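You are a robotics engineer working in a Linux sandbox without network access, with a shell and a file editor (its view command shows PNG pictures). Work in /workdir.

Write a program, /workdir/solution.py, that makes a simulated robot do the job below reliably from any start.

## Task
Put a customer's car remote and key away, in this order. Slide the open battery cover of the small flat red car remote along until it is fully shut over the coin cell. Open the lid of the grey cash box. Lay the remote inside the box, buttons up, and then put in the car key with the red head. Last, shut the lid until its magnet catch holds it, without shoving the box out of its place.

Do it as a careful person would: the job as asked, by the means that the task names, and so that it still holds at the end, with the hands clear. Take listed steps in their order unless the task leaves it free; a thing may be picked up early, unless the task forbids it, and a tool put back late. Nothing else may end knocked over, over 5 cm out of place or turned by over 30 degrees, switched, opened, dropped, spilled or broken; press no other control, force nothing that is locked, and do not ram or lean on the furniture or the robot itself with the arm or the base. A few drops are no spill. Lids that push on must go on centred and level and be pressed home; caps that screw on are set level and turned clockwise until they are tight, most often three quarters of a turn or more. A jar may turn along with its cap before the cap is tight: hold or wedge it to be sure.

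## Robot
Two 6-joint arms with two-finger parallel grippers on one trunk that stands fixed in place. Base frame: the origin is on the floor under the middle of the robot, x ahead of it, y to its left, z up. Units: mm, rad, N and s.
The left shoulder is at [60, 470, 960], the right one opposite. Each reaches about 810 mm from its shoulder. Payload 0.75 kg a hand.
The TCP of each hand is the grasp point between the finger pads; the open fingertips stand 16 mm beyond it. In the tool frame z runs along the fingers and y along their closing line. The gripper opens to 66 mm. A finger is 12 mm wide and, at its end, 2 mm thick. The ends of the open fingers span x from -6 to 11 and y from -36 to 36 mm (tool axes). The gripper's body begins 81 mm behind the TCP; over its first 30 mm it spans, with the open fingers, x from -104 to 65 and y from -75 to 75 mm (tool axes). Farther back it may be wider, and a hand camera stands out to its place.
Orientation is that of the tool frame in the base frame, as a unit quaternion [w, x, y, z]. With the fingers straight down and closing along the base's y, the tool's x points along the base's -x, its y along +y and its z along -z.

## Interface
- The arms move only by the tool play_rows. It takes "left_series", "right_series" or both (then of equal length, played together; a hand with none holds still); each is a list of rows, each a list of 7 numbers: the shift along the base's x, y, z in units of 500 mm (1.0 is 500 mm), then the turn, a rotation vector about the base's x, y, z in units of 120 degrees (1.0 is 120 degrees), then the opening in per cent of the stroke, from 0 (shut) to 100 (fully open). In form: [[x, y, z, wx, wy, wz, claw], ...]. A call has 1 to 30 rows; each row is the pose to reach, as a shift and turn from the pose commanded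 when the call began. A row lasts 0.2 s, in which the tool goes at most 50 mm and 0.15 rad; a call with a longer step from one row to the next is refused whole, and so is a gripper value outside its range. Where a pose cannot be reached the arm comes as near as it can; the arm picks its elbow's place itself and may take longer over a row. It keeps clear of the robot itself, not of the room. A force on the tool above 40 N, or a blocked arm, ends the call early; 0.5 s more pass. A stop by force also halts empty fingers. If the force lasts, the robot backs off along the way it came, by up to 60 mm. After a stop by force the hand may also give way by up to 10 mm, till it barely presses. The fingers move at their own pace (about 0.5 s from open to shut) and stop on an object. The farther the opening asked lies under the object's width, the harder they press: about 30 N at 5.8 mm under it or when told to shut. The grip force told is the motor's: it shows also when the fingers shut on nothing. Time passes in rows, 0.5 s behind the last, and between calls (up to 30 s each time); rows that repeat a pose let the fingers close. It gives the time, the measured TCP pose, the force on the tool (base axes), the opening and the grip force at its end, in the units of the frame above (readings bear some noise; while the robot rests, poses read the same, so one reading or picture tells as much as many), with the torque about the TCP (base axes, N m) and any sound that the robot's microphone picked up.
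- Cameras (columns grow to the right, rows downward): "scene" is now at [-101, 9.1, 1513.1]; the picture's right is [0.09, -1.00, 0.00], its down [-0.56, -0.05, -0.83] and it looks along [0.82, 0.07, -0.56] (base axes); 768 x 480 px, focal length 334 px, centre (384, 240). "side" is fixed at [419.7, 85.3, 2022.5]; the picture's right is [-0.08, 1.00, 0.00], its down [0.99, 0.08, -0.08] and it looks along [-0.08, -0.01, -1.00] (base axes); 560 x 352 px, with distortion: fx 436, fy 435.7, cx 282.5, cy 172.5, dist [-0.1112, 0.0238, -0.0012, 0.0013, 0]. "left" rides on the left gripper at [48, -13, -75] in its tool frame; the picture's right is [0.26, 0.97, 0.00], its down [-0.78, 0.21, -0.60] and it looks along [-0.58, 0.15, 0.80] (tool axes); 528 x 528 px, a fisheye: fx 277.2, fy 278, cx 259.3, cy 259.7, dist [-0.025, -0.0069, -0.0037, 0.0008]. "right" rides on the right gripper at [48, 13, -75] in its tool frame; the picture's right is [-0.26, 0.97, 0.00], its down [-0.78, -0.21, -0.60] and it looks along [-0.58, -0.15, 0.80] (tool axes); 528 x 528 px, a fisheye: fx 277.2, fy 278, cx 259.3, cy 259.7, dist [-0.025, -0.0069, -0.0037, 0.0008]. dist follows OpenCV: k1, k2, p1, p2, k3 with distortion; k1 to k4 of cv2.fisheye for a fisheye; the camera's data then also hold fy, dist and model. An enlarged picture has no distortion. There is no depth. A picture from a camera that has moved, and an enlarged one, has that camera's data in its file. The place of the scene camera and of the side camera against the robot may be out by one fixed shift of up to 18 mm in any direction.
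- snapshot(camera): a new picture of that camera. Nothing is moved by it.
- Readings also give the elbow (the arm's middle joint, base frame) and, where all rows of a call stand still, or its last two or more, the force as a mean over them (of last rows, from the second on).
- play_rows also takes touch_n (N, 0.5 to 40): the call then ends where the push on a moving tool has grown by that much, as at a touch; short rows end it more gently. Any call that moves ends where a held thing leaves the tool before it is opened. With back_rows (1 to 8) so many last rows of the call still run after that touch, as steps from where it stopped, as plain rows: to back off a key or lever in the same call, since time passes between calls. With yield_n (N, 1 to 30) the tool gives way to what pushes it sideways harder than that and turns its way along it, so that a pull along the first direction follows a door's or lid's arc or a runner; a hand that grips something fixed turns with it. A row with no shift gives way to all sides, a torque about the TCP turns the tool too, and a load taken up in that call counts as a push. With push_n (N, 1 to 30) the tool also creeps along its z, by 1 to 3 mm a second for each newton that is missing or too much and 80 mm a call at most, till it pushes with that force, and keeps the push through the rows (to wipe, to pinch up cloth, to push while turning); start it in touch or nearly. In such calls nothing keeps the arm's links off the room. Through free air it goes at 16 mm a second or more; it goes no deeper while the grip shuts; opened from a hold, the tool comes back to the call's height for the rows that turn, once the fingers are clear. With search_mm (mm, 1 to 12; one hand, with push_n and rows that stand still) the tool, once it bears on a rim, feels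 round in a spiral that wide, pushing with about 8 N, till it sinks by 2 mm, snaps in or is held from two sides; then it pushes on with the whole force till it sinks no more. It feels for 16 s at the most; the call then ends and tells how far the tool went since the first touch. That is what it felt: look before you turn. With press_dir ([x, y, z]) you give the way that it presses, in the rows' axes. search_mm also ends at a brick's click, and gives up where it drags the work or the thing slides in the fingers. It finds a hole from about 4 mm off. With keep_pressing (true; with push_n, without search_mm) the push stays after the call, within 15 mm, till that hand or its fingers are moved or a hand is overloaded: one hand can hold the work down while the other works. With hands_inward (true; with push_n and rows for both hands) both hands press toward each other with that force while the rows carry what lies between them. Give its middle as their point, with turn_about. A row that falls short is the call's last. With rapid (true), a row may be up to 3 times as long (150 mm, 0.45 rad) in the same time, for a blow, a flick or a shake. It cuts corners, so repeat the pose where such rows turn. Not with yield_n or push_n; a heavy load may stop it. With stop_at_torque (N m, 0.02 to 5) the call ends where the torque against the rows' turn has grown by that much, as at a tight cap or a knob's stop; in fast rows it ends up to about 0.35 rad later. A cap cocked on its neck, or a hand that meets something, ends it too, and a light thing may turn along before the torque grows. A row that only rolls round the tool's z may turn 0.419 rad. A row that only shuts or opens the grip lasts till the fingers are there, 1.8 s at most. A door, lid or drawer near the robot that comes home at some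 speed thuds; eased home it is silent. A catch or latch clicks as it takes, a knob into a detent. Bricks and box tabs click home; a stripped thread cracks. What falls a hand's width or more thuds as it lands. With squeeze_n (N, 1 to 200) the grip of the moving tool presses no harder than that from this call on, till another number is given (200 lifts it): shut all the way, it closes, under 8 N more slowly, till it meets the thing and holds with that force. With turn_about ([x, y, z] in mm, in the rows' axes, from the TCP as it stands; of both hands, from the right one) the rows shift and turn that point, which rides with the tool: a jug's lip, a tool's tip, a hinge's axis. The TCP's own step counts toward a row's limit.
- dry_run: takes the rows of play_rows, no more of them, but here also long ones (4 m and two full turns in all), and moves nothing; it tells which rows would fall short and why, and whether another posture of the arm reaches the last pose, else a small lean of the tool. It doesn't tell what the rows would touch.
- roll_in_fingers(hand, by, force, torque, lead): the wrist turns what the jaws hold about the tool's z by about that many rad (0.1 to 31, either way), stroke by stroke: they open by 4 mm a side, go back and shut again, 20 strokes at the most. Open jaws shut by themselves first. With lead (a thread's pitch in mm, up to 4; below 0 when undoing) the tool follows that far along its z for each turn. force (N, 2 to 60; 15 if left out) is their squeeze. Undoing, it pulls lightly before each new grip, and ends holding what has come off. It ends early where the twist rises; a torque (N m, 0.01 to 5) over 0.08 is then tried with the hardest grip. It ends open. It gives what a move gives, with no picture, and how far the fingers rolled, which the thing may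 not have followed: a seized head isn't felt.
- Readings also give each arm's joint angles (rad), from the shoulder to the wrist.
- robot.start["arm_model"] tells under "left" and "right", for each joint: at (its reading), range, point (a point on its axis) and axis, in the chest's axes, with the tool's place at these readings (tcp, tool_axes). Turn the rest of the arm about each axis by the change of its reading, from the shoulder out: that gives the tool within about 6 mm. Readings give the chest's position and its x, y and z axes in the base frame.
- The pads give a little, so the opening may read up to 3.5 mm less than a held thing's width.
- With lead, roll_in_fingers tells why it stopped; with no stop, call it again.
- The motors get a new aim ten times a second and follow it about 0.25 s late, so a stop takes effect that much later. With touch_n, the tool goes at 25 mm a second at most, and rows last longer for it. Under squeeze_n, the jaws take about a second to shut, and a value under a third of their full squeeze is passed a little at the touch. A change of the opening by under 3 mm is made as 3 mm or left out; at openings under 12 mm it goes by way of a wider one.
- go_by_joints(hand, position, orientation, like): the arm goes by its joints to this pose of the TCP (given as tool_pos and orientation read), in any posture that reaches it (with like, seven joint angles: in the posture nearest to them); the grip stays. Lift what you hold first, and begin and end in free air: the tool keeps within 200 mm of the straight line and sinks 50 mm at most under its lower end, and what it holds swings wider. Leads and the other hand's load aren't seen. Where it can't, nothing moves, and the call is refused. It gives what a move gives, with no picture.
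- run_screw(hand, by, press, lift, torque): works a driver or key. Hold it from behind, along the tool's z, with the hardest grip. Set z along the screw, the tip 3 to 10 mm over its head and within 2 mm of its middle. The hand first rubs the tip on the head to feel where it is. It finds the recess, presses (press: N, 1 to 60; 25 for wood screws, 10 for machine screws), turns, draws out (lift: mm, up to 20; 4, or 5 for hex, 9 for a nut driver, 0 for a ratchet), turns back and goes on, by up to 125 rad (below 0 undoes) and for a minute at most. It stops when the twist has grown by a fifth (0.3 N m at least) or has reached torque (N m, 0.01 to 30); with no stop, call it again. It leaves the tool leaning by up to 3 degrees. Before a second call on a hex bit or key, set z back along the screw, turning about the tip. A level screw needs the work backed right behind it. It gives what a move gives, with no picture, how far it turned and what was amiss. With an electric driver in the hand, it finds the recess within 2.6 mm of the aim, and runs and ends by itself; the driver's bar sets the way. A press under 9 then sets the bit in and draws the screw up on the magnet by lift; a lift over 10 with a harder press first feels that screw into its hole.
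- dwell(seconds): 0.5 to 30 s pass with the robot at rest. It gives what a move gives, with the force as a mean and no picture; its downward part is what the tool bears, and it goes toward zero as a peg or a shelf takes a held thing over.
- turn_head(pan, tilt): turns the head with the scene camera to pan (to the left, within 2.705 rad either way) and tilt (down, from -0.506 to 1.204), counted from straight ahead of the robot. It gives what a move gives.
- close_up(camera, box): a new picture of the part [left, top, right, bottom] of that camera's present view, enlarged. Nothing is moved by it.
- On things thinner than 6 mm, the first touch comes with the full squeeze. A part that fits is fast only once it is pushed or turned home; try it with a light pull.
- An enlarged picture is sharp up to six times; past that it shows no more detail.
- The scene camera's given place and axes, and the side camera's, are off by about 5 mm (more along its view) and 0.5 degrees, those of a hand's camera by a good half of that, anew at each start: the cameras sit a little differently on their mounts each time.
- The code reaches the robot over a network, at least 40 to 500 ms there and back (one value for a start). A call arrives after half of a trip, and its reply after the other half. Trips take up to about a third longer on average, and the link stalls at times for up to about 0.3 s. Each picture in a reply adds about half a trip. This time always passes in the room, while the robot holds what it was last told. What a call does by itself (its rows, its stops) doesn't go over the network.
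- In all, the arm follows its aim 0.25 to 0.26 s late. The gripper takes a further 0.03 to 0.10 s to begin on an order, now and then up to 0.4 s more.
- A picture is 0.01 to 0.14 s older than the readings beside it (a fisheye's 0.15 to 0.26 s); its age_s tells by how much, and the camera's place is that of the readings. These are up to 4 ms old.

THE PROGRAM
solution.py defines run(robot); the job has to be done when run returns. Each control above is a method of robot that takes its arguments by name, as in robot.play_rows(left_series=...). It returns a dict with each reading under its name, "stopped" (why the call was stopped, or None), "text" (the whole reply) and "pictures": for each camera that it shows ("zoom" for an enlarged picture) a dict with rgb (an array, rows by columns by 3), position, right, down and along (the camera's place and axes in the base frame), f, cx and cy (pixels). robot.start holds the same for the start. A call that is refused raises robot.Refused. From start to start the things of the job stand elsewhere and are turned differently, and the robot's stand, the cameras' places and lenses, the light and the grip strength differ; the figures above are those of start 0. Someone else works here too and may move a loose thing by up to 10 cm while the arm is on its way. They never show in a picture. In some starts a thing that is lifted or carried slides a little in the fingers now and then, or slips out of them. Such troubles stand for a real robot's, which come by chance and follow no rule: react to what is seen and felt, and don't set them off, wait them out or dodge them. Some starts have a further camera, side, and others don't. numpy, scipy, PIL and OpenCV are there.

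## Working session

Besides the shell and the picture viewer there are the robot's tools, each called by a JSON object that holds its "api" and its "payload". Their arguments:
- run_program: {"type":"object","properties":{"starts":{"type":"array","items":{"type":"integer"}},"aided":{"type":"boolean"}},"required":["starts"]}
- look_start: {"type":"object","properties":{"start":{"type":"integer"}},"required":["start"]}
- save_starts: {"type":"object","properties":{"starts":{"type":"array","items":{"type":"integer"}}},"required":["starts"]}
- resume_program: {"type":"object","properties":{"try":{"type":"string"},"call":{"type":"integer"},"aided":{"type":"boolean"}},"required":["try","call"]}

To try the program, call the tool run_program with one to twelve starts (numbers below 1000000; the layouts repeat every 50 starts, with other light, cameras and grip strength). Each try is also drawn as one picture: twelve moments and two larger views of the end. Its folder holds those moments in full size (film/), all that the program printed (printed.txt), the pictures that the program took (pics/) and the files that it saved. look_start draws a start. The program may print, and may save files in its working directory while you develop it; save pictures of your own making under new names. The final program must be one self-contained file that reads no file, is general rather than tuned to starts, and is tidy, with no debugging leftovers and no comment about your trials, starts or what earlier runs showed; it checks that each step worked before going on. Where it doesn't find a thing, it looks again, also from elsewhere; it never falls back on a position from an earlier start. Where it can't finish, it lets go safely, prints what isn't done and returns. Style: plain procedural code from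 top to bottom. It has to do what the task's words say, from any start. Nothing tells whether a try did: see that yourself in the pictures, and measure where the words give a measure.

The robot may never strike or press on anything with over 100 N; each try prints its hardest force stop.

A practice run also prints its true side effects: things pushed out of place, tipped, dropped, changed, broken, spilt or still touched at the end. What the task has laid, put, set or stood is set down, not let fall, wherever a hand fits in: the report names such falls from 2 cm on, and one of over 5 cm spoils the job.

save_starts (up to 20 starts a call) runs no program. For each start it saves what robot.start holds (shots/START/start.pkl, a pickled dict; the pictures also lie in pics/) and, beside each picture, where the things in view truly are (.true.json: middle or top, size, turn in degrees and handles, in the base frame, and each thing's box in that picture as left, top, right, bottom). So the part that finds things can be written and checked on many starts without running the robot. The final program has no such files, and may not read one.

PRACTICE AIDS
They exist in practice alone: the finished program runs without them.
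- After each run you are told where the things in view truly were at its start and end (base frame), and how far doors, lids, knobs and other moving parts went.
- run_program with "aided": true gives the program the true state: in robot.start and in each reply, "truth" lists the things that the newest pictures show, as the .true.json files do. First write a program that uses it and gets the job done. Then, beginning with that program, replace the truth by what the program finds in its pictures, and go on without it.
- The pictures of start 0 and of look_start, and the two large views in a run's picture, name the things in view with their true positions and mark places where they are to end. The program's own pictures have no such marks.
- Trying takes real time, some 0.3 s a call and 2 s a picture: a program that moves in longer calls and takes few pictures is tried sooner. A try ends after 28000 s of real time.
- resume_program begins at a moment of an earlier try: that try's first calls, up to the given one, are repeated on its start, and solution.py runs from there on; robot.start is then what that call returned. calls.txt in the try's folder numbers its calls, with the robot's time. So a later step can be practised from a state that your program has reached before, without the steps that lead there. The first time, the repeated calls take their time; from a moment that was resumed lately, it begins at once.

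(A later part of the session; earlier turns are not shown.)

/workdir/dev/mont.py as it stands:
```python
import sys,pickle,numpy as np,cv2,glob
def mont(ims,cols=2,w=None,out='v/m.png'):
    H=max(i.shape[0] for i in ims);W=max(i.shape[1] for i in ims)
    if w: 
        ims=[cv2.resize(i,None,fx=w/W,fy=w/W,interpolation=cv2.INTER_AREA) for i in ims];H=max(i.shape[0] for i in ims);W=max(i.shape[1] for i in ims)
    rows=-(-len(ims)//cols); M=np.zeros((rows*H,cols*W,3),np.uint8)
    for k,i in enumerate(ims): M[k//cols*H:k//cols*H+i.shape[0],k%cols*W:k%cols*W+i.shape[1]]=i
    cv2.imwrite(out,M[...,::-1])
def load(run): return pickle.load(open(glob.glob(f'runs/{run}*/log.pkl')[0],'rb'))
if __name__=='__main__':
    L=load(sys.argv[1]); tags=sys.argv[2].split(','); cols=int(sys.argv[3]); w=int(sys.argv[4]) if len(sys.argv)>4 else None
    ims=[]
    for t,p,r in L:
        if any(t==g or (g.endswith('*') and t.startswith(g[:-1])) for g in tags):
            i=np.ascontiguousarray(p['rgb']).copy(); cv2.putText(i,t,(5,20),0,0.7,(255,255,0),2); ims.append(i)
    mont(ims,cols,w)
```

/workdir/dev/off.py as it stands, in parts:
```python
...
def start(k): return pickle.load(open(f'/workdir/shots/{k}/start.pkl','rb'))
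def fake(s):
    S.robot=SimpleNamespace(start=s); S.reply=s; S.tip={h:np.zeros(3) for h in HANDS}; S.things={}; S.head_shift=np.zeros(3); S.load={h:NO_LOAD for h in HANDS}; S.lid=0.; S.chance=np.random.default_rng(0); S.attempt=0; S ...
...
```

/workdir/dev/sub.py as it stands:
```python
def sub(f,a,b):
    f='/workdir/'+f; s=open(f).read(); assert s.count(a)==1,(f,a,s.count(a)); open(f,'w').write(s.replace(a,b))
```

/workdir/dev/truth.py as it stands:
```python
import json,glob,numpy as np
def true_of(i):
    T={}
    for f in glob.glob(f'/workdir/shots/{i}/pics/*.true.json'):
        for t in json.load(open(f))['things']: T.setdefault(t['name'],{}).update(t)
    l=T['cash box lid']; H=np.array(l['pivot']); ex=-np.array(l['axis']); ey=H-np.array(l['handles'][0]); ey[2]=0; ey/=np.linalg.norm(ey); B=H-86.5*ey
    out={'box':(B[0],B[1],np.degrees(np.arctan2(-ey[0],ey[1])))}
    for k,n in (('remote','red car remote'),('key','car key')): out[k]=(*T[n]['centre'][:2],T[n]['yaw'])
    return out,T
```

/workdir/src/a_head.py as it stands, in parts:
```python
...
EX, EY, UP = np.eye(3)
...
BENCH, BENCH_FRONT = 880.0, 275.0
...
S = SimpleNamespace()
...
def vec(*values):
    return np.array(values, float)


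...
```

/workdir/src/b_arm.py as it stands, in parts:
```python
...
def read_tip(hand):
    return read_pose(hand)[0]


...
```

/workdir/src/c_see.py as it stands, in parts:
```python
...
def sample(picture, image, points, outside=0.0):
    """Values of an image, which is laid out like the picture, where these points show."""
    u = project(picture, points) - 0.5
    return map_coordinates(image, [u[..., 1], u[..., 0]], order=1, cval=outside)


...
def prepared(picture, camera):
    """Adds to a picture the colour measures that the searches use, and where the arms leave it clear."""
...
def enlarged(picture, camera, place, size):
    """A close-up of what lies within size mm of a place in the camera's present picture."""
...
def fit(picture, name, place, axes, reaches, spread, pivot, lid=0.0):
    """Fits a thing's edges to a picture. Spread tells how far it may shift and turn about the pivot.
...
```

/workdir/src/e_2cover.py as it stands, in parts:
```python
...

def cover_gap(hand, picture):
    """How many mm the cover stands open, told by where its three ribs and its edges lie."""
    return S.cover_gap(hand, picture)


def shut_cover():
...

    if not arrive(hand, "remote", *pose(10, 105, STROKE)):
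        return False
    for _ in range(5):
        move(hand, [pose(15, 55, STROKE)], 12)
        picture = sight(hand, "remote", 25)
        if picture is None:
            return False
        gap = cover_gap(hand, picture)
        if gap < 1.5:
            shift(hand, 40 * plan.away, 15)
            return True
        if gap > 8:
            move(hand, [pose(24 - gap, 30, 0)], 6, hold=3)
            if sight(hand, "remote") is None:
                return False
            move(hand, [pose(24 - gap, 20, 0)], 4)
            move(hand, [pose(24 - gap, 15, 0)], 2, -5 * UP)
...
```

```bash
cd /workdir; cat mkdev.sh mkres.sh; cat dev/harness.py; ls dev; ls runs | tail -30
```

```text
#!/bin/sh
cat src/[a-e]_*.py > solution.py; echo "ONLY = ($1,)" >> solution.py; cat dev/harness.py >> solution.py; python3 -m py_compile solution.py
#!/bin/sh
# mkres.sh steps run call
sh mkdev.sh $1; python3 -c "
import pickle;print('resumed(%r, %d)'%(pickle.load(open('runs/$2/ckpt.pkl','rb'))[$3],$3))" >> solution.py


# ================================================================ dev harness
import pickle, traceback
np.set_printoptions(suppress=True, precision=1, linewidth=200)
DEV = SimpleNamespace(log=[], pics=[], T={}, short=[], peak=0, n=0, ckpt={}, quiet=False)
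def note(*a, short=False):
    t = f"{S.reply.get('clock', 0):5.0f} " + " ".join(str(x) for x in a); DEV.log.append(t)
    if short: DEV.short.append(t.strip())
class Spy:
    def __init__(self, robot): self.r, self.start, self.Refused = robot, robot.start, robot.Refused; self.take(robot.start)
    def take(self, r):
        for t in r.get('truth', []): DEV.T.setdefault(t['name'], {}).update(t)
    def __getattr__(self, name):
        def call(**kw):
            r = getattr(self.r, name)(**kw); self.take(r); DEV.n += 1
            if r.get('stopped'): note('STOP', r['stopped'][:90], short=True)
            for k in r:
                if 'out of reach' in k or 'clear of' in k: note('SHORT', k[:5], r[k][:90], short=True)
            if r.get('heard'): note('HEARD', r['heard'], short=True)
            return r
        return call
def true_state():
    T = DEV.T
    if 'cash box lid' not in T: return ''
    g = lambda n, k: T.get(n, {}).get(k)
    return f"lid {g('cash box lid','now')} piv {g('cash box lid','pivot')} cov {g('red car remote battery cover','now')} rem {g('red car remote','centre')} key {g('car key','centre')}"
def keep(tag, picture, hand=None, **more):
    DEV.pics.append((tag, {k: v for k, v in picture.items() if k not in ('red', 'is_red', 'light', 'warm', 'clear')},
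                     dict({k: v for k, v in S.reply.items() if k != 'pictures'}, T=pickle.loads(pickle.dumps(DEV.T)), tip=S.tip, hand=hand, lid=S.lid,
                          frame=S.frame.get(hand), tilt=S.tilt.get(hand), things=dict(S.things), **more)))
def wrapped(name, after):
    f = globals()[name]
    def g(*a, **k):
        r = f(*a, **k); after(r, *a, **k); return r
    g.__name__ = name; globals()[name] = g
def hand_txt(h): return f"{h[0]} at {in_frame(h)[0]} w{read_width(h):.1f} g{S.reply[h+'_grip_force']:.0f} F{np.round(vec(*S.reply[h+'_contact_force'])@S.frame[h][1]).astype(int)}"
wrapped('move', lambda r, h, goals, *a, **k: note(' move', hand_txt(h), 'e', in_frame(h)[0] - goals[-1][0]))
wrapped('stay', lambda r, h, *a, **k: note(' stay', hand_txt(h)))
wrapped('travel', lambda r, h, goal, *w: note(' travel', h[0], 'e', read_tip(h) - pose_at(h, goal)[0], 'q', np.round(goal, 2).tolist()))
wrapped('fit', lambda r, *a, **k: setattr(DEV, 'q', r[2]))
wrapped('snapshot', lambda r, cam: setattr(DEV, 'pic', r))
def after_sight(r, h, name, within=0, lid=0.0):
    keep(f"{len(DEV.pics)}_{name}", DEV.pic, h, name=name, seen_lid=lid)
    note(f'sight#{len(DEV.pics)-1}', name, 'ok' if r is not None else 'NONE', f"q{DEV.pic.get('quality', 0):.2f} lid{DEV.pic.get('lid', 0) / DEG:.0f}", 'd', S.frame[h][0] - S.things.get(name, S.frame[h])[0], 'tilt', rotvec_of(S.tilt[h]) / DEG, 'tip', in_frame(h)[0], short=r is None)
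wrapped('sight', after_sight)
def after_survey(r, names):
    keep(f"{len(DEV.pics)}_scene", S.view)
    DEV.ckpt[DEV.n] = pickle.dumps({k: v for k, v in vars(S).items() if k not in ('robot', 'reply', 'view', 'cover_gap')})
    note(f'survey#{len(DEV.pics)-1} @{DEV.n}', {n[0]: [*np.round(S.things[n][0][:2]).astype(int).tolist(), round(yaw_of(S.things[n][1]) / DEG)] for n in names}, 'lid', round(S.lid / DEG), '|', true_state())
wrapped('survey', after_survey)
def peek(tag):
    keep(f"{len(DEV.pics)}_{tag}", S.robot.snapshot(camera='scene')['pictures']['scene']); return true_state()
for n in ('drag', 'carry'): wrapped(n, lambda r, name, plan, n=n: note(n, name, plan.hand[0], f'c{plan.cost:.0f}', r, short=True))
for n in ('hold_box', 'break_catch'): wrapped(n, lambda r, h, p, n=n: note(n, h[0], r, peek(n).split(' piv')[0], short=True))
wrapped('plan_opening', lambda r: DEV.quiet or note('plan', round(r[0], 1), r[1], 'hold', r[2].point, r[2].axes[:, 2] * 10, 'tab', r[3].x, r[3].axes[:, 2] * 10, 'way', r[4][:3], r[4][3:] / DEG))
_bbp = better_box_pose
def better_box_pose():
    DEV.quiet = True; r = _bbp(); DEV.quiet = False; return r
def true_cover(h, picture):
    keep(f"{len(DEV.pics)}_cover", enlarged(picture, h, S.frame[h][0] + 13 * UP, 55), h); g = DEV.T['red car remote battery cover']['now']
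    note('cover', g, short=True); return g
wrapped('seen_ajar', lambda r, p: note('ajar', round(r / DEG), peek('ajar').split(' piv')[0], short=True))
wrapped('move_box', lambda r, p, a: note('move_box off', (S.things['box'][0] - p)[:2], round(yaw_of(a.T @ S.things['box'][1]) / DEG, 1), short=True))
S.cover_gap = true_cover
def timed(what, step):
    def g():
        r = step(); b = DEV.T['cash box']; note('==', what.split()[0][:4] + '-' + what.split()[2][:3], r, f"[{b['centre'][0]:.0f} {b['centre'][1]:.0f} {b['yaw']:.0f}]", short=True); return r
    return what, g
STEPS = [timed(*s) for i, s in enumerate(STEPS) if i in ONLY]
real_run = run
def resumed(state, n):
    global set_up, align_head_camera
    def set_up(robot):
        vars(S).update(pickle.loads(state)); S.robot, S.reply, S.attempt = robot, robot.start, 0; DEV.n = n
    align_head_camera = lambda: None
def box_truth():
    b = DEV.T.get('cash box', {}); l = DEV.T.get('cash box lid', {})
    return f"box {b.get('centre')} lid {l.get('now')} piv {l.get('pivot')} axis {l.get('axis')}"
def watch(hand, tag):
    for h in (hand, OTHER[hand]): keep(f"{len(DEV.pics)}_{tag}", S.robot.snapshot(camera=h)['pictures'][h], h)
    peek(tag); note(f'  watch#{len(DEV.pics)-3}', tag, box_truth(), '|', hand_txt(OTHER[hand]))
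def run(robot):
    try: real_run(Spy(robot))
    except Exception: DEV.short.append(traceback.format_exc()[-600:])
    open('log.txt', 'w').write("\n".join(DEV.log) + "\n"); pickle.dump(DEV.pics, open('log.pkl', 'wb')); pickle.dump(DEV.ckpt, open('ckpt.pkl', 'wb'))
    print("; ".join(DEV.short))
base.py
e1.py
e10.py
e11.py
e12.py
e13.py
e14.py
e15.py
e16.py
e17.py
e2.py
e3.py
e4.py
e5.py
e6.py
e7.py
e8.py
e9.py
exp.py
fit.py
hand.py
harness.py
kin.py
lib.py
mont.py
mot.py
off.py
p1.py
p2.py
p3.py
p4.py
p5.py
rect.py
see.py
sub.py
t1.py
t10.py
t11.py
t12.py
t13.py
t14.py
t15.py
t16.py
t17.py
t18.py
t2.py
t3.py
t4.py
t5.py
t6.py
t7.py
t8.py
t9.py
truth.py
vs.py
w.py
x1.py
x2.py
x3.py
x4.py
x5.py
x6.py
029_start9
030_start9
031_start26
031_start36
031_start4
031_start43
031_start7
032_start33
033_start1
034_start28
035_start4
036_start4
037_start34
037_start4
038_start7
039_start7
040_start34
040_start7
041_start31
041_start34
042_start31
042_start34
043_start31
044_start31
045_start31
046_start0
046_start1
046_start10
046_start12
047_start12
```

```bash
cd /workdir; cat dev/w.py dev/vs.py dev/sub.py; cat dev/off.py | head -60; python3 - <<'E'
import pickle,glob
for f in sorted(glob.glob('runs/*/log.pkl')):
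    try: P=pickle.load(open(f,'rb'))
    except Exception as e: continue
    c=[(t,m['T']['red car remote battery cover']['now'], p['rgb'].shape) for t,p,m in P if t.endswith('_cover')] if P and len(P[0])==3 else []
    if c: print(f,c)
E
```

```text
exec(open('/workdir/dev/off.py').read())
# w.py size run:k,k  -> hand pictures cropped / scene pictures cropped round the box
ims=[]
for a in sys.argv[2:]:
    run,ks=a.split(':'); L=pickle.load(open(f'/workdir/runs/{run}/log.pkl','rb'))
    for k in ks.split(','):
        tag,p,r=L[int(k)]; im=p['rgb'].copy()
        if im.shape[1]==768:
            u=project(p,vec(*r['T']['cash box']['centre'])+30*UP).astype(int); im=im[max(u[1]-100,0):u[1]+100,u[0]-100:u[0]+100]
        im=cv2.resize(im,(528,528),interpolation=cv2.INTER_CUBIC); cv2.putText(im,tag,(5,25),0,0.9,(255,255,0),2); ims.append(im)
mont(ims,min(len(ims),4),int(sys.argv[1]))
exec(open('/workdir/dev/off.py').read())
def runlog(run): return pickle.load(open(glob.glob(f'/workdir/runs/{run}/log.pkl')[0],'rb'))
def restore(entry):
    tag,p,r=entry; fake(r); S.tip=r['tip']; S.things=r['things']; S.lid=r['lid']; return prepared(p,r['hand'] or 'scene'),r
def true_box(r):
    l=r['T']['cash box lid']; ex=-vec(*l['axis']); ex=unit(ex*(1,1,0)); ey=np.cross(UP,ex); H=vec(*l['pivot'])
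    return vec(*(H-86.5*ey)[:2],BENCH),np.column_stack([ex,ey,UP]),l['now']*DEG
if __name__=='__main__':
    ims=[]
    for a in sys.argv[2:]:
        run,ks=a.split(':'); L=runlog(run)
        for k in ks.split(','):
            p,r=restore(L[int(k)]); h=r['hand']
            if h and 'name' in r:
                tip=read_tip(h); pl,ax=r['frame']; t=r['tilt']; im=show(p,r['name'],tip+t@(pl-tip),t@ax,r['seen_lid'])
            else: im=p['rgb'].copy()
            cv2.putText(im,L[int(k)][0],(5,25),0,0.9,(255,255,0),2); ims.append(im)
    mont(ims,min(len(ims),4),int(sys.argv[1]))
def sub(f,a,b):
    f='/workdir/'+f; s=open(f).read(); assert s.count(a)==1,(f,a,s.count(a)); open(f,'w').write(s.replace(a,b))
import sys,glob,pickle,time; sys.path.insert(0,'/workdir/dev')
import numpy as np
for f in sorted(glob.glob('/workdir/src/[a-e]_*.py')): exec(compile(open(f).read(),f,'exec'))
from mont import mont,load
from truth import true_of
np.set_printoptions(suppress=True,precision=1,linewidth=200)
def start(k): return pickle.load(open(f'/workdir/shots/{k}/start.pkl','rb'))
def fake(s):
    S.robot=SimpleNamespace(start=s); S.reply=s; S.tip={h:np.zeros(3) for h in HANDS}; S.things={}; S.head_shift=np.zeros(3); S.load={h:NO_LOAD for h in HANDS}; S.lid=0.; S.chance=np.random.default_rng(0); S.attempt=0; S.tilt={h:np.eye(3) for h in HANDS}
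def wrap(a,m=360): return (a+m/2)%m-m/2
def show(pic,name,place,axes,lid=0,sc=1):
    im=cv2.resize(pic['rgb'],None,fx=sc,fy=sc,interpolation=cv2.INTER_CUBIC); m=cv2.resize(pic['clear'],None,fx=sc,fy=sc)<.5; im[m]=im[m]//2+np.uint8([0,0,60])
    for e in edges_of(name,(pic['position']-place)@axes,lid):
        for a in project(pic,e[0]@axes.T+place): cv2.circle(im,tuple(int(v) for v in np.clip(a*sc,-9,9999)),1,(0,255,0),-1)
    return im
runs/026_start1/log.pkl [('3_cover', 24.0, (528, 528, 3)), ('6_cover', 3.9, (528, 528, 3)), ('9_cover', 0.0, (528, 528, 3))]
runs/026_start6/log.pkl [('3_cover', 24.0, (528, 528, 3)), ('6_cover', 3.9, (528, 528, 3)), ('9_cover', 0.0, (528, 528, 3))]
runs/042_start31/log.pkl [('6_cover', 24.0, (528, 528, 3)), ('9_cover', 4.0, (528, 528, 3)), ('12_cover', 0.0, (528, 528, 3))]
runs/042_start34/log.pkl [('6_cover', 24.0, (528, 528, 3)), ('9_cover', 4.0, (528, 528, 3)), ('12_cover', 0.0, (528, 528, 3))]
runs/046_start0/log.pkl [('6_cover', 24.0, (528, 528, 3)), ('9_cover', 4.1, (528, 528, 3)), ('12_cover', 0.0, (528, 528, 3))]
runs/046_start1/log.pkl [('6_cover', 24.0, (528, 528, 3)), ('9_cover', 3.9, (528, 528, 3)), ('12_cover', 0.0, (528, 528, 3))]
runs/046_start10/log.pkl [('6_cover', 24.0, (528, 528, 3)), ('9_cover', 4.0, (528, 528, 3)), ('12_cover', 0.0, (528, 528, 3))]
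runs/046_start12/log.pkl [('6_cover', 24.0, (528, 528, 3)), ('9_cover', 4.0, (528, 528, 3)), ('12_cover', 0.0, (528, 528, 3))]
```

```bash
cd /workdir; cat > dev/t19.py <<'E'
exec(open('/workdir/dev/off.py').read())
def restore(entry):
    tag,p,r=entry; fake(r); S.tip=r['tip']; S.things=r['things']; S.lid=r['lid']; return prepared(p,r['hand'] or 'scene'),r
ims=[]
for f in sorted(glob.glob('/workdir/runs/04[26]*/log.pkl')):
    L=pickle.load(open(f,'rb'))
    for e in L:
        if e[0].endswith('_cover'):
            p,r=restore(e); h=r['hand']; tip=read_tip(h); pl,ax=r['frame']; t=r['tilt']; pl,ax=tip+t@(pl-tip),t@ax
            pl,ax,q,_=fit(p,'remote',pl,ax,(2,1,1),vec(2,2,2,.02,.02,.02),pl)
            x,y=np.meshgrid(np.arange(-24,24,.25),np.arange(44,-44,-.25)); P=pl+np.stack([x,y,13+0*x],-1)@ax.T
            im=np.stack([sample(p,p['rgb'][...,c].astype(float),P) for c in range(3)],-1).clip(0,255).astype(np.uint8).copy()
            cv2.putText(im,f"{r['T']['red car remote battery cover']['now']:.0f} {q:.2f}",(5,340),0,.6,(255,255,0),2); ims.append(im)
            print(f[-20:], np.round((p['position']-pl)@ax))
rows=[np.hstack(ims[i:i+9]) for i in (0,9)]
from PIL import Image; Image.fromarray(np.vstack(rows)).save('/workdir/v/m.png')
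E
OMP_NUM_THREADS=1 python3 dev/t19.py
```

```text
/042_start31/log.pkl [-14.  41. 148.]
/042_start31/log.pkl [ -9.  41. 155.]
/042_start31/log.pkl [ -9.  51. 155.]
/042_start34/log.pkl [-53.  32. 142.]
/042_start34/log.pkl [-48.  26. 145.]
/042_start34/log.pkl [ 23. -26. 147.]
s/046_start0/log.pkl [-48.  45. 140.]
s/046_start0/log.pkl [-49.  34. 147.]
s/046_start0/log.pkl [-44.  50. 144.]
s/046_start1/log.pkl [-46.  43. 141.]
s/046_start1/log.pkl [-49.  30. 146.]
s/046_start1/log.pkl [-44.  44. 147.]
/046_start10/log.pkl [-53.  47. 146.]
/046_start10/log.pkl [-49.  33. 150.]
/046_start10/log.pkl [-48.  48. 149.]
/046_start12/log.pkl [-60.  32. 139.]
/046_start12/log.pkl [-48.  29. 150.]
/046_start12/log.pkl [-48.  47. 144.]
```

View /workdir/v/m.png

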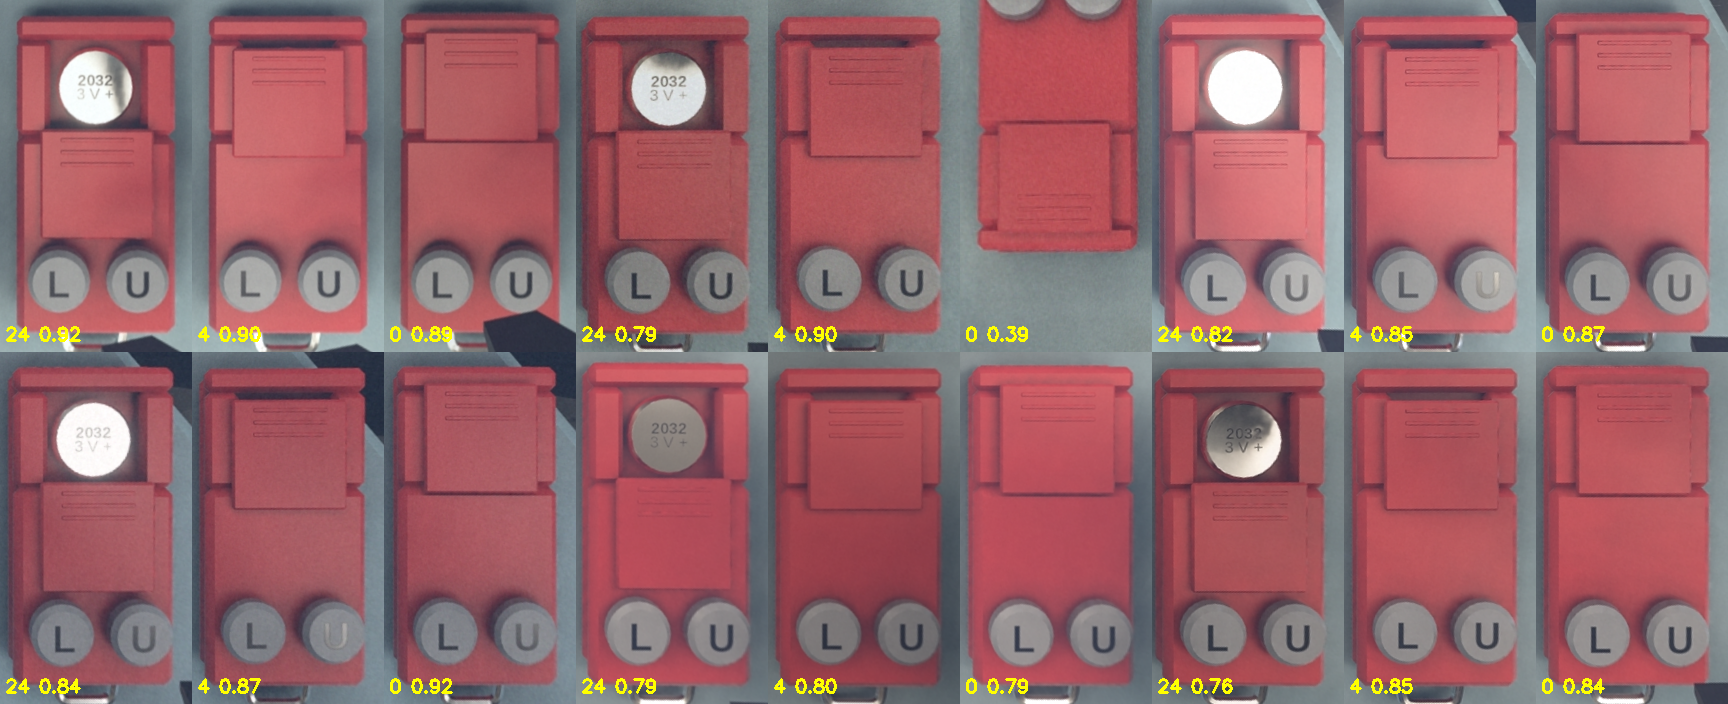

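```bash
cd /workdir; cat > dev/t20.py <<'E'
exec(open('/workdir/dev/off.py').read())
from scipy.signal import find_peaks
def restore(entry):
    tag,p,r=entry; fake(r); S.tip=r['tip']; S.things=r['things']; S.lid=r['lid']; return prepared(p,r['hand'] or 'scene'),r
for f in sorted(glob.glob('/workdir/runs/04[26]*/log.pkl')):
    L=pickle.load(open(f,'rb'))
    for e in L:
        if e[0].endswith('_cover'):
            p,r=restore(e); h=r['hand']; tip=read_tip(h); pl,ax=r['frame']; t=r['tilt']; pl,ax=tip+t@(pl-tip),t@ax
            pl,ax,q,_=fit(p,'remote',pl,ax,(2,1,1),vec(2,2,2,.02,.02,.02),pl)
            ys=np.arange(-20,42,.1); x,y=np.meshgrid(np.arange(-7,7.1,.5),ys); P=pl+np.stack([x,y,14.5+0*x],-1)@ax.T
            prof=sample(p,np.log(p['rgb'].astype(float).mean(2)+8),P).mean(1)
            d=gaussian_filter1d(prof,2.5,order=2)*100
            k,pr=find_peaks(d,height=0.08)
            print(f[-10:-8],f"{r['T']['red car remote battery cover']['now']:4.1f}",' '.join(f"{ys[i]:.1f}:{d[i]:.2f}" for i in k if ys[i]>-17))
E
OMP_NUM_THREADS=1 python3 dev/t20.py
```

```text
31 24.0 -14.9:0.55 2.8:0.09 3.8:1.04 5.9:0.12 6.8:0.99 8.9:0.13 9.9:0.92 11.7:0.43 12.5:0.82 13.1:0.58 20.8:0.17 23.2:0.53 25.2:0.57 31.7:0.51 32.5:0.28 35.3:0.19 38.9:0.68 40.4:0.57
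31  4.0 5.3:0.67 23.0:0.20 23.9:0.92 26.0:0.25 27.0:0.90 29.0:0.18 30.0:0.82 31.7:0.11 32.5:1.00 33.9:0.14 35.3:0.53 38.9:0.72 40.4:0.60
31  0.0 9.1:2.24 27.4:0.21 28.3:1.02 30.4:0.25 31.3:0.98 33.4:0.23 34.4:0.95 36.3:0.99 39.5:0.69 41.5:0.67
34 24.0 -15.3:1.33 2.5:0.57 3.4:0.63 5.5:0.70 6.4:0.53 8.6:0.72 9.5:0.42 12.1:1.50 12.8:0.73 19.4:0.10 21.4:0.10 22.8:0.75 24.8:0.80 31.0:0.27 34.2:0.16 35.1:0.96 40.4:0.14
34  4.0 5.2:1.74 23.1:0.96 24.0:0.21 26.1:0.98 27.1:0.09 29.2:0.98 30.1:0.12 32.4:1.08 34.2:0.38 35.1:1.07 39.5:0.10
34  0.0 -14.3:0.15 -11.9:0.12 -10.9:0.55 -8.9:0.14 -7.9:0.56 -5.8:0.09 -4.9:0.56 13.1:1.40 40.1:0.10
t0 24.0 -15.2:0.95 2.6:0.38 3.5:1.11 5.6:0.50 6.5:1.04 8.6:0.46 9.6:0.95 11.3:0.17 12.2:0.88 13.2:0.29 31.8:0.36 32.6:0.15 34.6:0.27 35.4:0.88 39.0:0.32 41.0:0.30
t0  4.1 4.9:1.78 22.8:0.70 23.7:0.73 25.9:0.73 26.7:0.72 28.9:0.80 29.8:0.56 32.3:1.59 35.2:0.98 38.8:0.20
t0  0.0 8.7:2.73 27.0:0.82 27.9:0.88 30.1:0.73 31.0:0.92 33.1:0.78 34.0:0.73 35.9:0.42 39.2:0.25 41.4:0.33
t1 24.0 -15.2:0.66 2.6:0.37 3.5:0.75 5.6:0.36 6.6:0.70 8.7:0.40 9.6:0.65 12.3:0.96 13.2:0.52 23.2:0.27 25.2:0.23 31.7:0.65 32.7:0.10 34.5:0.19 35.3:0.82 39.0:0.25 40.7:0.23
t1  3.9 5.2:1.55 23.1:0.71 24.0:0.38 26.1:0.72 27.0:0.35 29.2:0.69 30.1:0.32 32.5:1.49 33.6:0.34 35.2:0.77 38.8:0.12 39.5:0.11
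t1  0.0 9.0:2.33 27.3:0.73 28.2:0.53 30.3:0.65 31.2:0.45 33.4:0.72 34.2:0.40 36.6:0.35 39.2:0.15 40.8:0.26
10 24.0 -14.6:0.69 3.5:0.30 6.6:0.38 9.7:0.40 13.3:0.78 14.2:0.20 21.8:0.11 24.2:0.52 26.3:0.43 32.8:0.49 35.6:0.35 36.4:0.98 40.1:0.18 41.2:0.27
10  4.0 4.9:1.19 22.9:0.81 23.8:0.27 25.9:0.79 26.9:0.24 29.0:0.85 29.9:0.29 32.3:0.25 34.2:0.57 35.1:1.04 38.8:0.23 39.6:0.35
10  0.0 8.8:1.41 27.1:0.69 28.0:0.20 30.2:0.68 31.1:0.18 33.2:0.74 34.1:0.26 36.0:0.24 39.2:0.10 40.6:0.34
12 24.0 -15.3:1.42 2.5:0.61 3.4:0.63 5.5:0.75 6.4:0.34 8.5:0.64 9.5:0.26 12.1:1.55 12.8:1.00 19.4:0.21 20.4:0.38 21.5:0.14 22.8:0.64 24.8:0.35 26.2:0.10 31.0:0.19 34.2:0.42 35.2:1.03 38.8:0.10 39.7:0.27
12  4.0 4.9:1.62 22.9:0.93 23.8:0.10 25.9:0.96 26.8:0.26 29.0:1.02 29.9:0.15 32.3:0.76 34.2:0.69 35.1:1.21 38.7:0.12 39.6:0.23
12  0.0 8.6:2.02 27.0:0.84 27.9:0.16 30.0:0.80 30.9:0.29 33.1:0.84 36.5:0.46 40.7:0.18
```

```bash
cd /workdir; python3 - <<'E'
exec(open('dev/sub.py').read())
sub('src/e_2cover.py','''def cover_gap(hand, picture):
    """How many mm the cover stands open, told by where its three ribs and its edges lie."""
    return S.cover_gap(hand, picture)
''','''def cover_gap(close, place, axes):
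    """How many mm the cover stands open, told by the dark lines of its rear edge and of its three ribs."""
    place, axes = fit(close, "remote", place, axes, (2, 1, 1), vec(2, 2, 2, 0.02, 0.02, 0.02), place)[:2]
    along, gaps = np.arange(-22, 42, 0.1), np.arange(-2, 27, 0.1)
    x, y = np.meshgrid(np.arange(-7, 7.1, 0.5), along)
    shade = sample(close, close["light"], place + np.stack([x, y, 14.5 + 0 * x], -1) @ axes.T).mean(1)
    lines = np.tanh(gaussian_filter1d(shade, 4.5, order=2) / 0.001)
    edge, *ribs = (sign * np.interp(at - gaps, along, lines)
                   for at, sign in ((8.9, 1), (27.6, 1), (29.1, -1), (30.65, 1), (32.15, -1), (33.7, 1)))
    plain = np.abs([np.interp(at - gaps, along, lines) for at in np.arange(12, 25, 0.5)]).mean(0)
    return gaps[np.argmax(edge + 2 * np.mean(ribs, 0) + np.min(ribs, 0) - 2 * plain)]
''')
sub('src/e_2cover.py','''        gap = cover_gap(hand, picture)
''','''        gap = cover_gap(enlarged(picture, hand, picture["pose"][0] + 13 * UP, 55), *picture["pose"])
''')
E
cat > dev/t21.py <<'E'
exec(open('/workdir/dev/off.py').read())
def restore(entry,mod=None):
    tag,p,r=entry; fake(r); S.tip=r['tip']; S.things=r['things']; S.lid=r['lid']; p=dict(p)
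    if mod: p['rgb']=mod(p['rgb'])
    return prepared(p,r['hand'] or 'scene'),r
rng=np.random.default_rng(0)
mods=[None,lambda im:cv2.GaussianBlur(im,(0,0),1.5),lambda im:np.clip(cv2.GaussianBlur(im,(0,0),2.2)*.6+rng.normal(0,3,im.shape),0,255).astype(np.uint8),lambda im:np.clip(im*.5+rng.normal(0,6,im.shape),0,255).astype(np.uint8)]
for f in sorted(glob.glob('/workdir/runs/%s*/log.pkl'%sys.argv[1])):
    L=pickle.load(open(f,'rb'))
    for e in L:
        if e[0].endswith('_cover'):
            o=[]
            for m in mods:
                p,r=restore(e,m); h=r['hand']; tip=read_tip(h); pl,ax=r['frame']; t=r['tilt']; pl,ax=tip+t@(pl-tip),t@ax
                o.append(cover_gap(p,pl,ax))
            print(f[-10:-8],f"{r['T']['red car remote battery cover']['now']:4.1f}",np.array(o),end=' | ')
    print()
E
OMP_NUM_THREADS=1 python3 dev/t21.py '04[26]'
```

```text
31 24.0 [24. 24. 24. 24.] | 31  4.0 [3.8 3.9 3.8 3.8] | 31  0.0 [-0.5 -0.5 -0.3 -0.6] | 
34 24.0 [24.4 24.6 24.4 24.4] | 34  4.0 [4.2 4.3 4.2 4.2] | 34  0.0 [17.  17.3 17.1 19.7] | 
t0 24.0 [24.3 24.4 24.4 24.2] | t0  4.1 [4.  4.3 4.2 4. ] | t0  0.0 [-0.3  0.   0.  -0.3] | 
t1 24.0 [24.2 24.4 24.4 24.2] | t1  3.9 [4.2 4.2 4.1 4.2] | t1  0.0 [0.2 0.  0.1 0.3] | 
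10 24.0 [23.9 23.8 24.4 24.3] | 10  4.0 [4.5 4.5 4.4 4.4] | 10  0.0 [0.4 0.3 0.2 0.4] | 
12 24.0 [21.9 24.6 21.7 21.8] | 12  4.0 [4.5 4.5 4.4 4.3] | 12  0.0 [0.5 0.5 0.  0.5] | 
```

```bash
cd /workdir; cat > dev/t22.py <<'E'
exec(open('/workdir/dev/t21.py').read().split("for f in sorted(glob.glob('/workdir/runs")[0])
D=[]
for f in sorted(glob.glob('/workdir/runs/04[26]*/log.pkl')):
    L=pickle.load(open(f,'rb'))
    for e in L:
        if e[0].endswith('_cover') and not ('34' in f and e[0][:2]=='12'):
            for m in mods:
                close,r=restore(e,m); h=r['hand']; tip=read_tip(h); pl,ax=r['frame']; t=r['tilt']; place,axes=tip+t@(pl-tip),t@ax
                place, axes = fit(close, "remote", place, axes, (2, 1, 1), vec(2, 2, 2, 0.02, 0.02, 0.02), place)[:2]
                along, gaps = np.arange(-22, 42, 0.1), np.arange(-2, 27, 0.1)
                x, y = np.meshgrid(np.arange(-7, 7.1, 0.5), along)
                D.append((r['T']['red car remote battery cover']['now'],sample(close, close["light"], place + np.stack([x, y, 14.5 + 0 * x], -1) @ axes.T).mean(1)))
for sig,sc,we,wm,wp in itertools.product((4.5,),(0.0005,0.001,0.002),(1,2),(0,1),(0,2)):
    M=[]
    for g,shade in D:
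        lines = np.tanh(gaussian_filter1d(shade, sig, order=2) / sc)
        edge, *ribs = (sign * np.interp(at - gaps, along, lines) for at, sign in ((8.9, 1), (27.6, 1), (29.1, -1), (30.65, 1), (32.15, -1), (33.7, 1)))
        plain = np.abs([np.interp(at - gaps, along, lines) for at in np.arange(12, 25, 0.5)]).mean(0)
        s=we*edge+2*np.mean(ribs,0)+wm*np.min(ribs,0)-wp*plain
        ok=np.abs(gaps-g)<1.2; M.append((s[ok].max()-s[~ok].max())/(s.max()-np.median(s)))
    print(sc,we,wm,wp,np.round(np.sort(M)[[0,1,2,8,30]],2).tolist())
g,shade=D[-12]; print(g,np.round(gaussian_filter1d(shade,4.5,order=2)[40:380:5]*1e4).astype(int))
E
OMP_NUM_THREADS=1 python3 dev/t22.py
```

```text
0.0005 1 0 0 [0.05, 0.1, 0.13, 0.22, 0.37]
0.0005 1 0 2 [0.16, 0.2, 0.2, 0.24, 0.36]
0.0005 1 1 0 [-0.06, -0.04, -0.01, 0.19, 0.26]
0.0005 1 1 2 [-0.03, -0.02, 0.01, 0.19, 0.26]
0.0005 2 0 0 [0.09, 0.13, 0.15, 0.22, 0.38]
0.0005 2 0 2 [0.17, 0.18, 0.19, 0.31, 0.38]
0.0005 2 1 0 [0.08, 0.11, 0.12, 0.3, 0.42]
0.0005 2 1 2 [0.19, 0.21, 0.22, 0.3, 0.42]
0.001 1 0 0 [-0.1, -0.0, 0.0, 0.18, 0.3]
0.001 1 0 2 [-0.04, 0.03, 0.05, 0.17, 0.3]
0.001 1 1 0 [-0.09, -0.06, -0.04, 0.06, 0.21]
0.001 1 1 2 [-0.08, -0.03, -0.02, 0.08, 0.21]
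0.001 2 0 0 [0.04, 0.11, 0.19, 0.3, 0.45]
0.001 2 0 2 [0.18, 0.2, 0.29, 0.31, 0.45]
0.001 2 1 0 [0.12, 0.21, 0.23, 0.28, 0.41]
0.001 2 1 2 [0.2, 0.21, 0.23, 0.27, 0.39]
0.002 1 0 0 [-0.41, -0.3, -0.29, -0.13, 0.2]
0.002 1 0 2 [-0.26, -0.21, -0.2, -0.04, 0.23]
0.002 1 1 0 [-0.25, -0.21, -0.21, -0.08, 0.14]
0.002 1 1 2 [-0.19, -0.17, -0.17, -0.03, 0.15]
0.002 2 0 0 [-0.12, -0.0, 0.01, 0.19, 0.47]
0.002 2 0 2 [-0.06, 0.02, 0.03, 0.2, 0.45]
0.002 2 1 0 [0.01, 0.02, 0.03, 0.17, 0.39]
0.002 2 1 2 [0.02, 0.03, 0.04, 0.15, 0.37]
24.0 [  6   2  -4 -11  -4  22   5 -19  -9  -3  -2  -1  -2  -2  -1  -1  -1  -2  -1  -1  -1  -2  -2  -2  -2  -2  -1  -1  -2  -2  -2  -2  -1  -1  -1  -2  -2  -2  -3  -7  -3   4   3   4  -7 -10  -3   7   0
  -1  -4  -7  -4   7   1  -1  -7 -19 -34 -18  56  81  29 -24 -32 -24 -13  -6]
```

```bash
cd /workdir; python3 - <<'E'
exec(open('dev/sub.py').read())
sub('src/e_2cover.py','order=2) / 0.001)','order=2) / 0.0007)')
sub('src/e_2cover.py','np.argmax(edge + 2 * np.mean(ribs, 0) + np.min(ribs, 0) - 2 * plain)','np.argmax(edge + np.mean(ribs, 0) - plain)')
E
OMP_NUM_THREADS=1 python3 dev/t21.py '04[26]' | cut -c1-120; grep -n "sight#11" runs/042_start34/log.txt; grep -n "sight" runs/046_start1/log.txt | tail -12; OMP_NUM_THREADS=1 python3 dev/vs.py 500 042_start34:8,11
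```

```text
31 24.0 [24.  24.1 24.  23.9] | 31  4.0 [3.8 3.8 3.8 3.8] | 31  0.0 [-0.5 -0.5 -0.3 -0.6] | 
34 24.0 [24.3 24.5 24.4 24.3] | 34  4.0 [4.2 4.2 4.1 4.2] | 34  0.0 [17.  17.1 13.8 16.6] | 
t0 24.0 [24.3 24.4 24.4 24.2] | t0  4.1 [4.  4.2 4.1 4. ] | t0  0.0 [-0.3  0.   0.  -0.3] | 
t1 24.0 [24.2 24.4 24.5 24.2] | t1  3.9 [4.2 4.1 4.  4.2] | t1  0.0 [0.2 0.  0.1 0.3] | 
10 24.0 [23.9 23.7 24.3 24.2] | 10  4.0 [4.4 4.4 4.3 4.4] | 10  0.0 [0.4 0.3 0.2 0.4] | 
12 24.0 [24.4 24.5 24.5 24.3] | 12  4.0 [4.4 4.5 4.3 4.3] | 12  0.0 [0.5 0.5 0.  0.5] | 
35:   69 sight#11 remote ok q0.41 lid0 d [ -0.6 -22.7  -5.4] tilt [1.8 0.3 0. ] tip [-25.7 -21.7  57.1]
98:  238 sight#30 key ok q0.67 lid0 d [ -3.7  21.8 -17.3] tilt [0.  0.1 0. ] tip [ -0.8   6.5 113.6]
100:  241 sight#31 key ok q0.59 lid0 d [ -8.9  20.5 -19.3] tilt [0.1 0.4 0. ] tip [-8.1  3.9 41.6]
107:  262 sight#32 box NONE q0.00 lid0 d [0. 0. 0.] tilt [0. 0. 0.] tip [ 6.3 -7.  87.8]
112:  274 sight#33 key NONE q0.00 lid0 d [0. 0. 0.] tilt [0. 0. 0.] tip [-21.2 -26.5 101.7]
120:  291 sight#35 key ok q0.85 lid0 d [ 0.4 -4.1 -5.4] tilt [1.  5.4 0. ] tip [-29.7  11.5  95.5]
122:  294 sight#36 key ok q0.87 lid0 d [-5.8 -3.3 -1.7] tilt [1.1 5.4 0. ] tip [-4.1  0.5 21.5]
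129:  308 sight#37 box ok q0.74 lid105 d [-4.6  4.1 -6.2] tilt [-0.3  5.1  0. ] tip [ 8.4 -9.5 83.5]
134:  320 sight#38 key ok q1.00 lid0 d [0. 0. 0.] tilt [0.2 9.1 0. ] tip [24.6  3.6 57.4]
140:  332 sight#40 box ok q0.79 lid105 d [-37.9 -36.1   5.9] tilt [ 1.8 -2.7  0. ] tip [-155.5  161.3  249.4]
142:  337 sight#41 box ok q0.71 lid105 d [-43.7 -38.1   6.4] tilt [ 1.3 -1.4  0. ] tip [-167.   145.8  187.2]
153:  373 sight#44 box ok q0.88 lid0 d [ -1.2 -13.7  10.8] tilt [ 2.8 -6.2  0. ] tip [-25.8   7.5 164.7]
155:  376 sight#45 box ok q0.75 lid0 d [ -5.9 -17.8  12.7] tilt [ 3.1 -6.4  0. ] tip [ -2.2   4.7 114.5]
```

View /workdir/v/m.png

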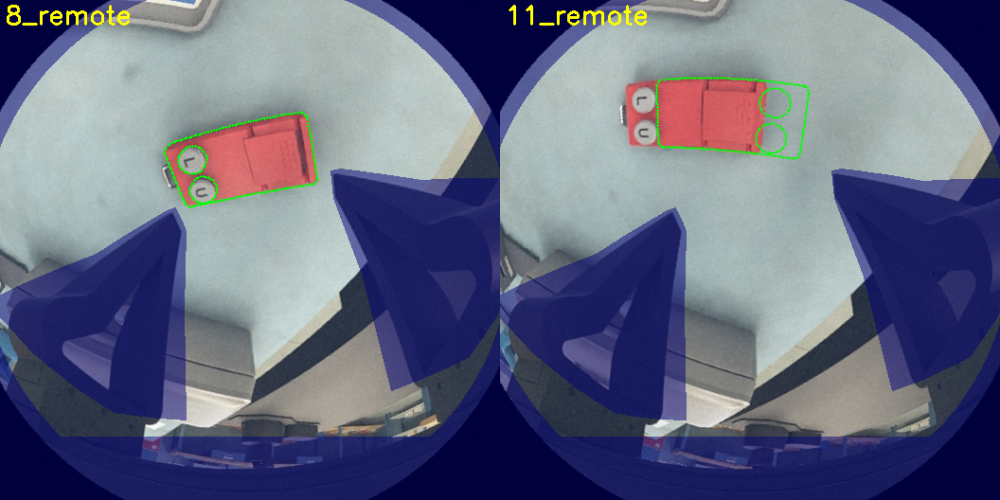

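```bash
cd /workdir; cat > dev/t23.py <<'E'
exec(open('/workdir/dev/off.py').read())
ims=[]
for k in range(0,50,3):
    s=start(k); fake(s); p=prepared(s['pictures']['scene'],'scene')
    x,y=np.meshgrid(np.arange(520,150,-4.),np.arange(700,-700,-4.),indexing='ij'); P=np.stack([x,y,BENCH+0*x],-1)
    im=np.stack([sample(p,p['rgb'][...,c].astype(float),P) for c in range(3)],-1).clip(0,255).astype(np.uint8).copy()
    cv2.putText(im,str(k),(5,15),0,.5,(255,255,0),1); im[60,::6]=(0,255,0); ims.append(im)
ims.append(ims[-1]*0)
from PIL import Image; Image.fromarray(np.vstack([np.hstack(ims[i:i+3]) for i in range(0,18,3)])).save('/workdir/v/m.png')
E
OMP_NUM_THREADS=1 python3 dev/t23.py
```

```text
(no output)
```

View /workdir/v/m.png

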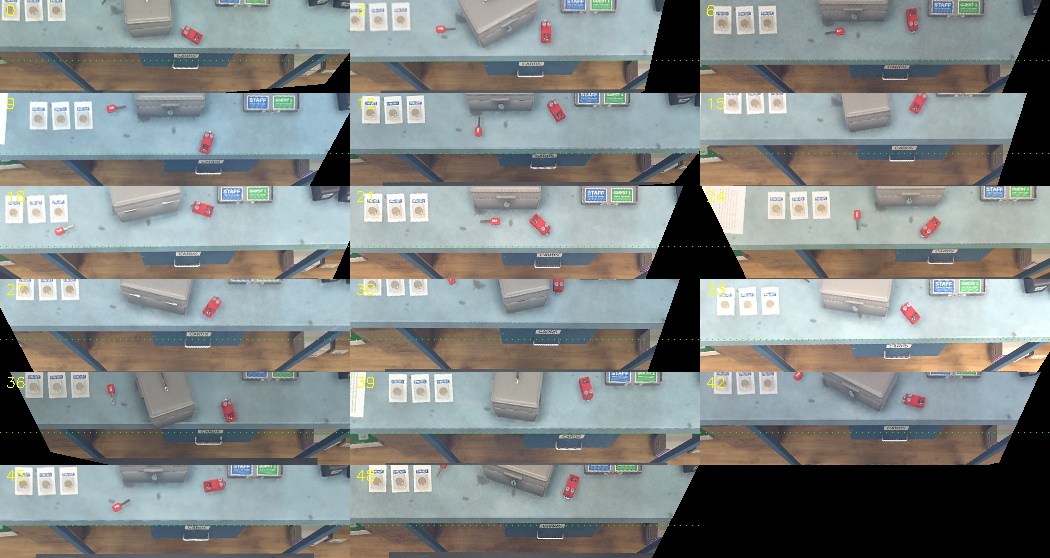

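```bash
cd /workdir; cat > dev/t24.py <<'E'
exec(open('/workdir/dev/off.py').read())
o=[]
for k in range(50):
    s=start(k); fake(s); p=prepared(s['pictures']['scene'],'scene')
    xs=np.arange(400,180,-2.); x,y=np.meshgrid(xs,np.arange(-450,451,10.),indexing='ij'); P=np.stack([x,y,BENCH+0*x],-1)
    L=sample(p,p['light'],P); d=np.median(L[:-4]-L[4:],1)
    i=np.argmax(d>0.06); i+=np.argmax(d[i:i+4]); tr=true_of(k) if 0 else None
    o.append(f"{k}:{xs[i+2]:.0f}({d[i]:.2f},{d[:max(i-6,1)].max():.2f})")
print(' '.join(o))
E
OMP_NUM_THREADS=1 python3 dev/t24.py; cat dev/truth.py; python3 - <<'E'
import json,glob
print(json.load(open(glob.glob('/workdir/shots/0/pics/*scene.true.json')[0])))
E
```

```text
0:332(0.25,0.01) 1:282(0.26,0.01) 2:280(0.21,0.00) 3:300(0.22,0.00) 4:276(0.28,0.00) 5:298(0.28,0.00) 6:284(0.26,0.00) 7:350(0.24,0.01) 8:328(0.24,0.00) 9:276(0.27,0.00) 10:300(0.24,0.00) 11:304(0.12,0.01) 12:300(0.30,0.00) 13:282(0.25,0.00) 14:280(0.27,0.01) 15:338(0.25,0.01) 16:284(0.27,0.01) 17:284(0.30,0.00) 18:280(0.17,0.00) 19:304(0.23,-0.00) 20:302(0.32,0.00) 21:276(0.27,0.00) 22:294(0.26,0.00) 23:298(0.20,-0.00) 24:290(0.24,0.01) 25:296(0.17,0.00) 26:296(0.26,0.01) 27:336(0.24,-0.00) 28:292(0.24,0.01) 29:298(0.14,0.00) 30:348(0.26,0.00) 31:286(0.25,-0.00) 32:302(0.24,0.00) 33:282(0.18,-0.00) 34:298(0.26,0.00) 35:290(0.27,0.00) 36:314(0.27,0.00) 37:280(0.25,0.00) 38:276(0.30,0.01) 39:296(0.26,0.00) 40:308(0.26,0.00) 41:294(0.25,0.00) 42:330(0.26,0.00) 43:280(0.24,0.00) 44:320(0.24,0.01) 45:302(0.27,0.00) 46:278(0.25,0.01) 47:296(0.24,0.00) 48:310(0.32,-0.00) 49:296(0.24,0.00)
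import json,glob,numpy as np
def true_of(i):
    T={}
    for f in glob.glob(f'/workdir/shots/{i}/pics/*.true.json'):
        for t in json.load(open(f))['things']: T.setdefault(t['name'],{}).update(t)
    l=T['cash box lid']; H=np.array(l['pivot']); ex=-np.array(l['axis']); ey=H-np.array(l['handles'][0]); ey[2]=0; ey/=np.linalg.norm(ey); B=H-86.5*ey
    out={'box':(B[0],B[1],np.degrees(np.arctan2(-ey[0],ey[1])))}
    for k,n in (('remote','red car remote'),('key','car key')): out[k]=(*T[n]['centre'][:2],T[n]['yaw'])
    return out,T
{'time_s': 0.0, 'things': [{'name': 'red car remote battery cover', 'centre': [390.0, -64.0, 894.0], 'handles': [[386.0, -70.0, 895.0]], 'moves': 'slides', 'axis': [0.51, 0.86, 0.0], 'now': 24.0, 'shut_open': [0.0, 24.0], 'box': [427, 346, 444, 360]}, {'name': 'cash box lid', 'centre': [503.0, 106.0, 956.0], 'handles': [[510.0, 21.0, 940.0]], 'moves': 'turns', 'axis': [-1.0, -0.08, 0.0], 'pivot': [496.0, 194.0, 934.0], 'now': -0.0, 'shut_open': [0.0, 105.0], 'box': [324, 261, 403, 340]}, {'name': 'red car remote', 'centre': [389.0, -65.0, 886.0], 'size': [40.0, 80.0, 13.0], 'yaw': 150.0, 'tilt': 0, 'foot_top_z': [880.0, 893.0], 'box': [416, 340, 456, 371]}, {'name': 'cash box', 'top': [503.0, 108.0, 884.0], 'size': [229.0, 147.0], 'yaw': 5.0}, {'name': 'car key', 'centre': [543.0, 272.0, 883.0], 'size': [78.0, 26.0, 7.0], 'yaw': 143.0, 'tilt': 0, 'foot_top_z': [880.0, 887.0], 'box': [295, 289, 321, 306]}, {'name': 'blister pack', 'centre': [501.0, 479.0, 884.0], 'size': [70.0, 110.0, 9.0], 'yaw': -88.0, 'tilt': 0, 'foot_top_z': [880.0, 889.0], 'box': [203, 290, 247, 321]}, {'name': 'blister pack', 'centre': [500.0, 569.0, 884.0], 'size': [70.0, 110.0, 9.0], 'yaw': -87.0, 'tilt': 0, 'foot_top_z': [880.0, 889.0], 'box': [169, 288, 215, 319]},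 {'name': 'blister pack', 'centre': [501.0, 659.0, 884.0], 'size': [70.0, 110.0, 9.0], 'yaw': -91.0, 'tilt': 0, 'foot_top_z': [880.0, 889.0], 'box': [135, 285, 185, 316]}, {'name': 'battery pack', 'centre': [570.0, -570.0, 906.0], 'size': [74.0, 110.0, 52.0], 'yaw': -82.0, 'tilt': 0, 'foot_top_z': [880.0, 932.0], 'box': [604, 288, 662, 330]}, {'name': 'access card', 'centre': [547.0, -322.0, 883.0], 'size': [85.0, 54.0, 1.0], 'yaw': -91.0, 'tilt': 0, 'foot_top_z': [883.0, 884.0], 'box': [514, 304, 553, 322]}, {'name': 'battery pack', 'centre': [560.0, -680.0, 906.0], 'size': [74.0, 110.0, 52.0], 'yaw': -95.0, 'tilt': 0, 'foot_top_z': [880.0, 932.0], 'box': [651, 293, 710, 338]}, {'name': 'card tray', 'centre': [580.0, -270.0, 886.0], 'size': [220.0, 140.0, 12.0], 'yaw': -90.0, 'tilt': 0, 'foot_top_z': [880.0, 892.0], 'box': [466, 281, 561, 326]}, {'name': 'access card', 'centre': [613.0, -322.0, 883.0], 'size': [85.0, 54.0, 1.0], 'yaw': -89.0, 'tilt': 0, 'foot_top_z': [883.0, 884.0], 'box': [509, 288, 545, 303]}, {'name': 'access card', 'centre': [547.0, -218.0, 883.0], 'size': [85.0, 54.0, 1.0], 'yaw': -91.0, 'tilt': 0, 'foot_top_z': [883.0, 884.0], 'box': [475, 301, 511, 319]}]}
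```

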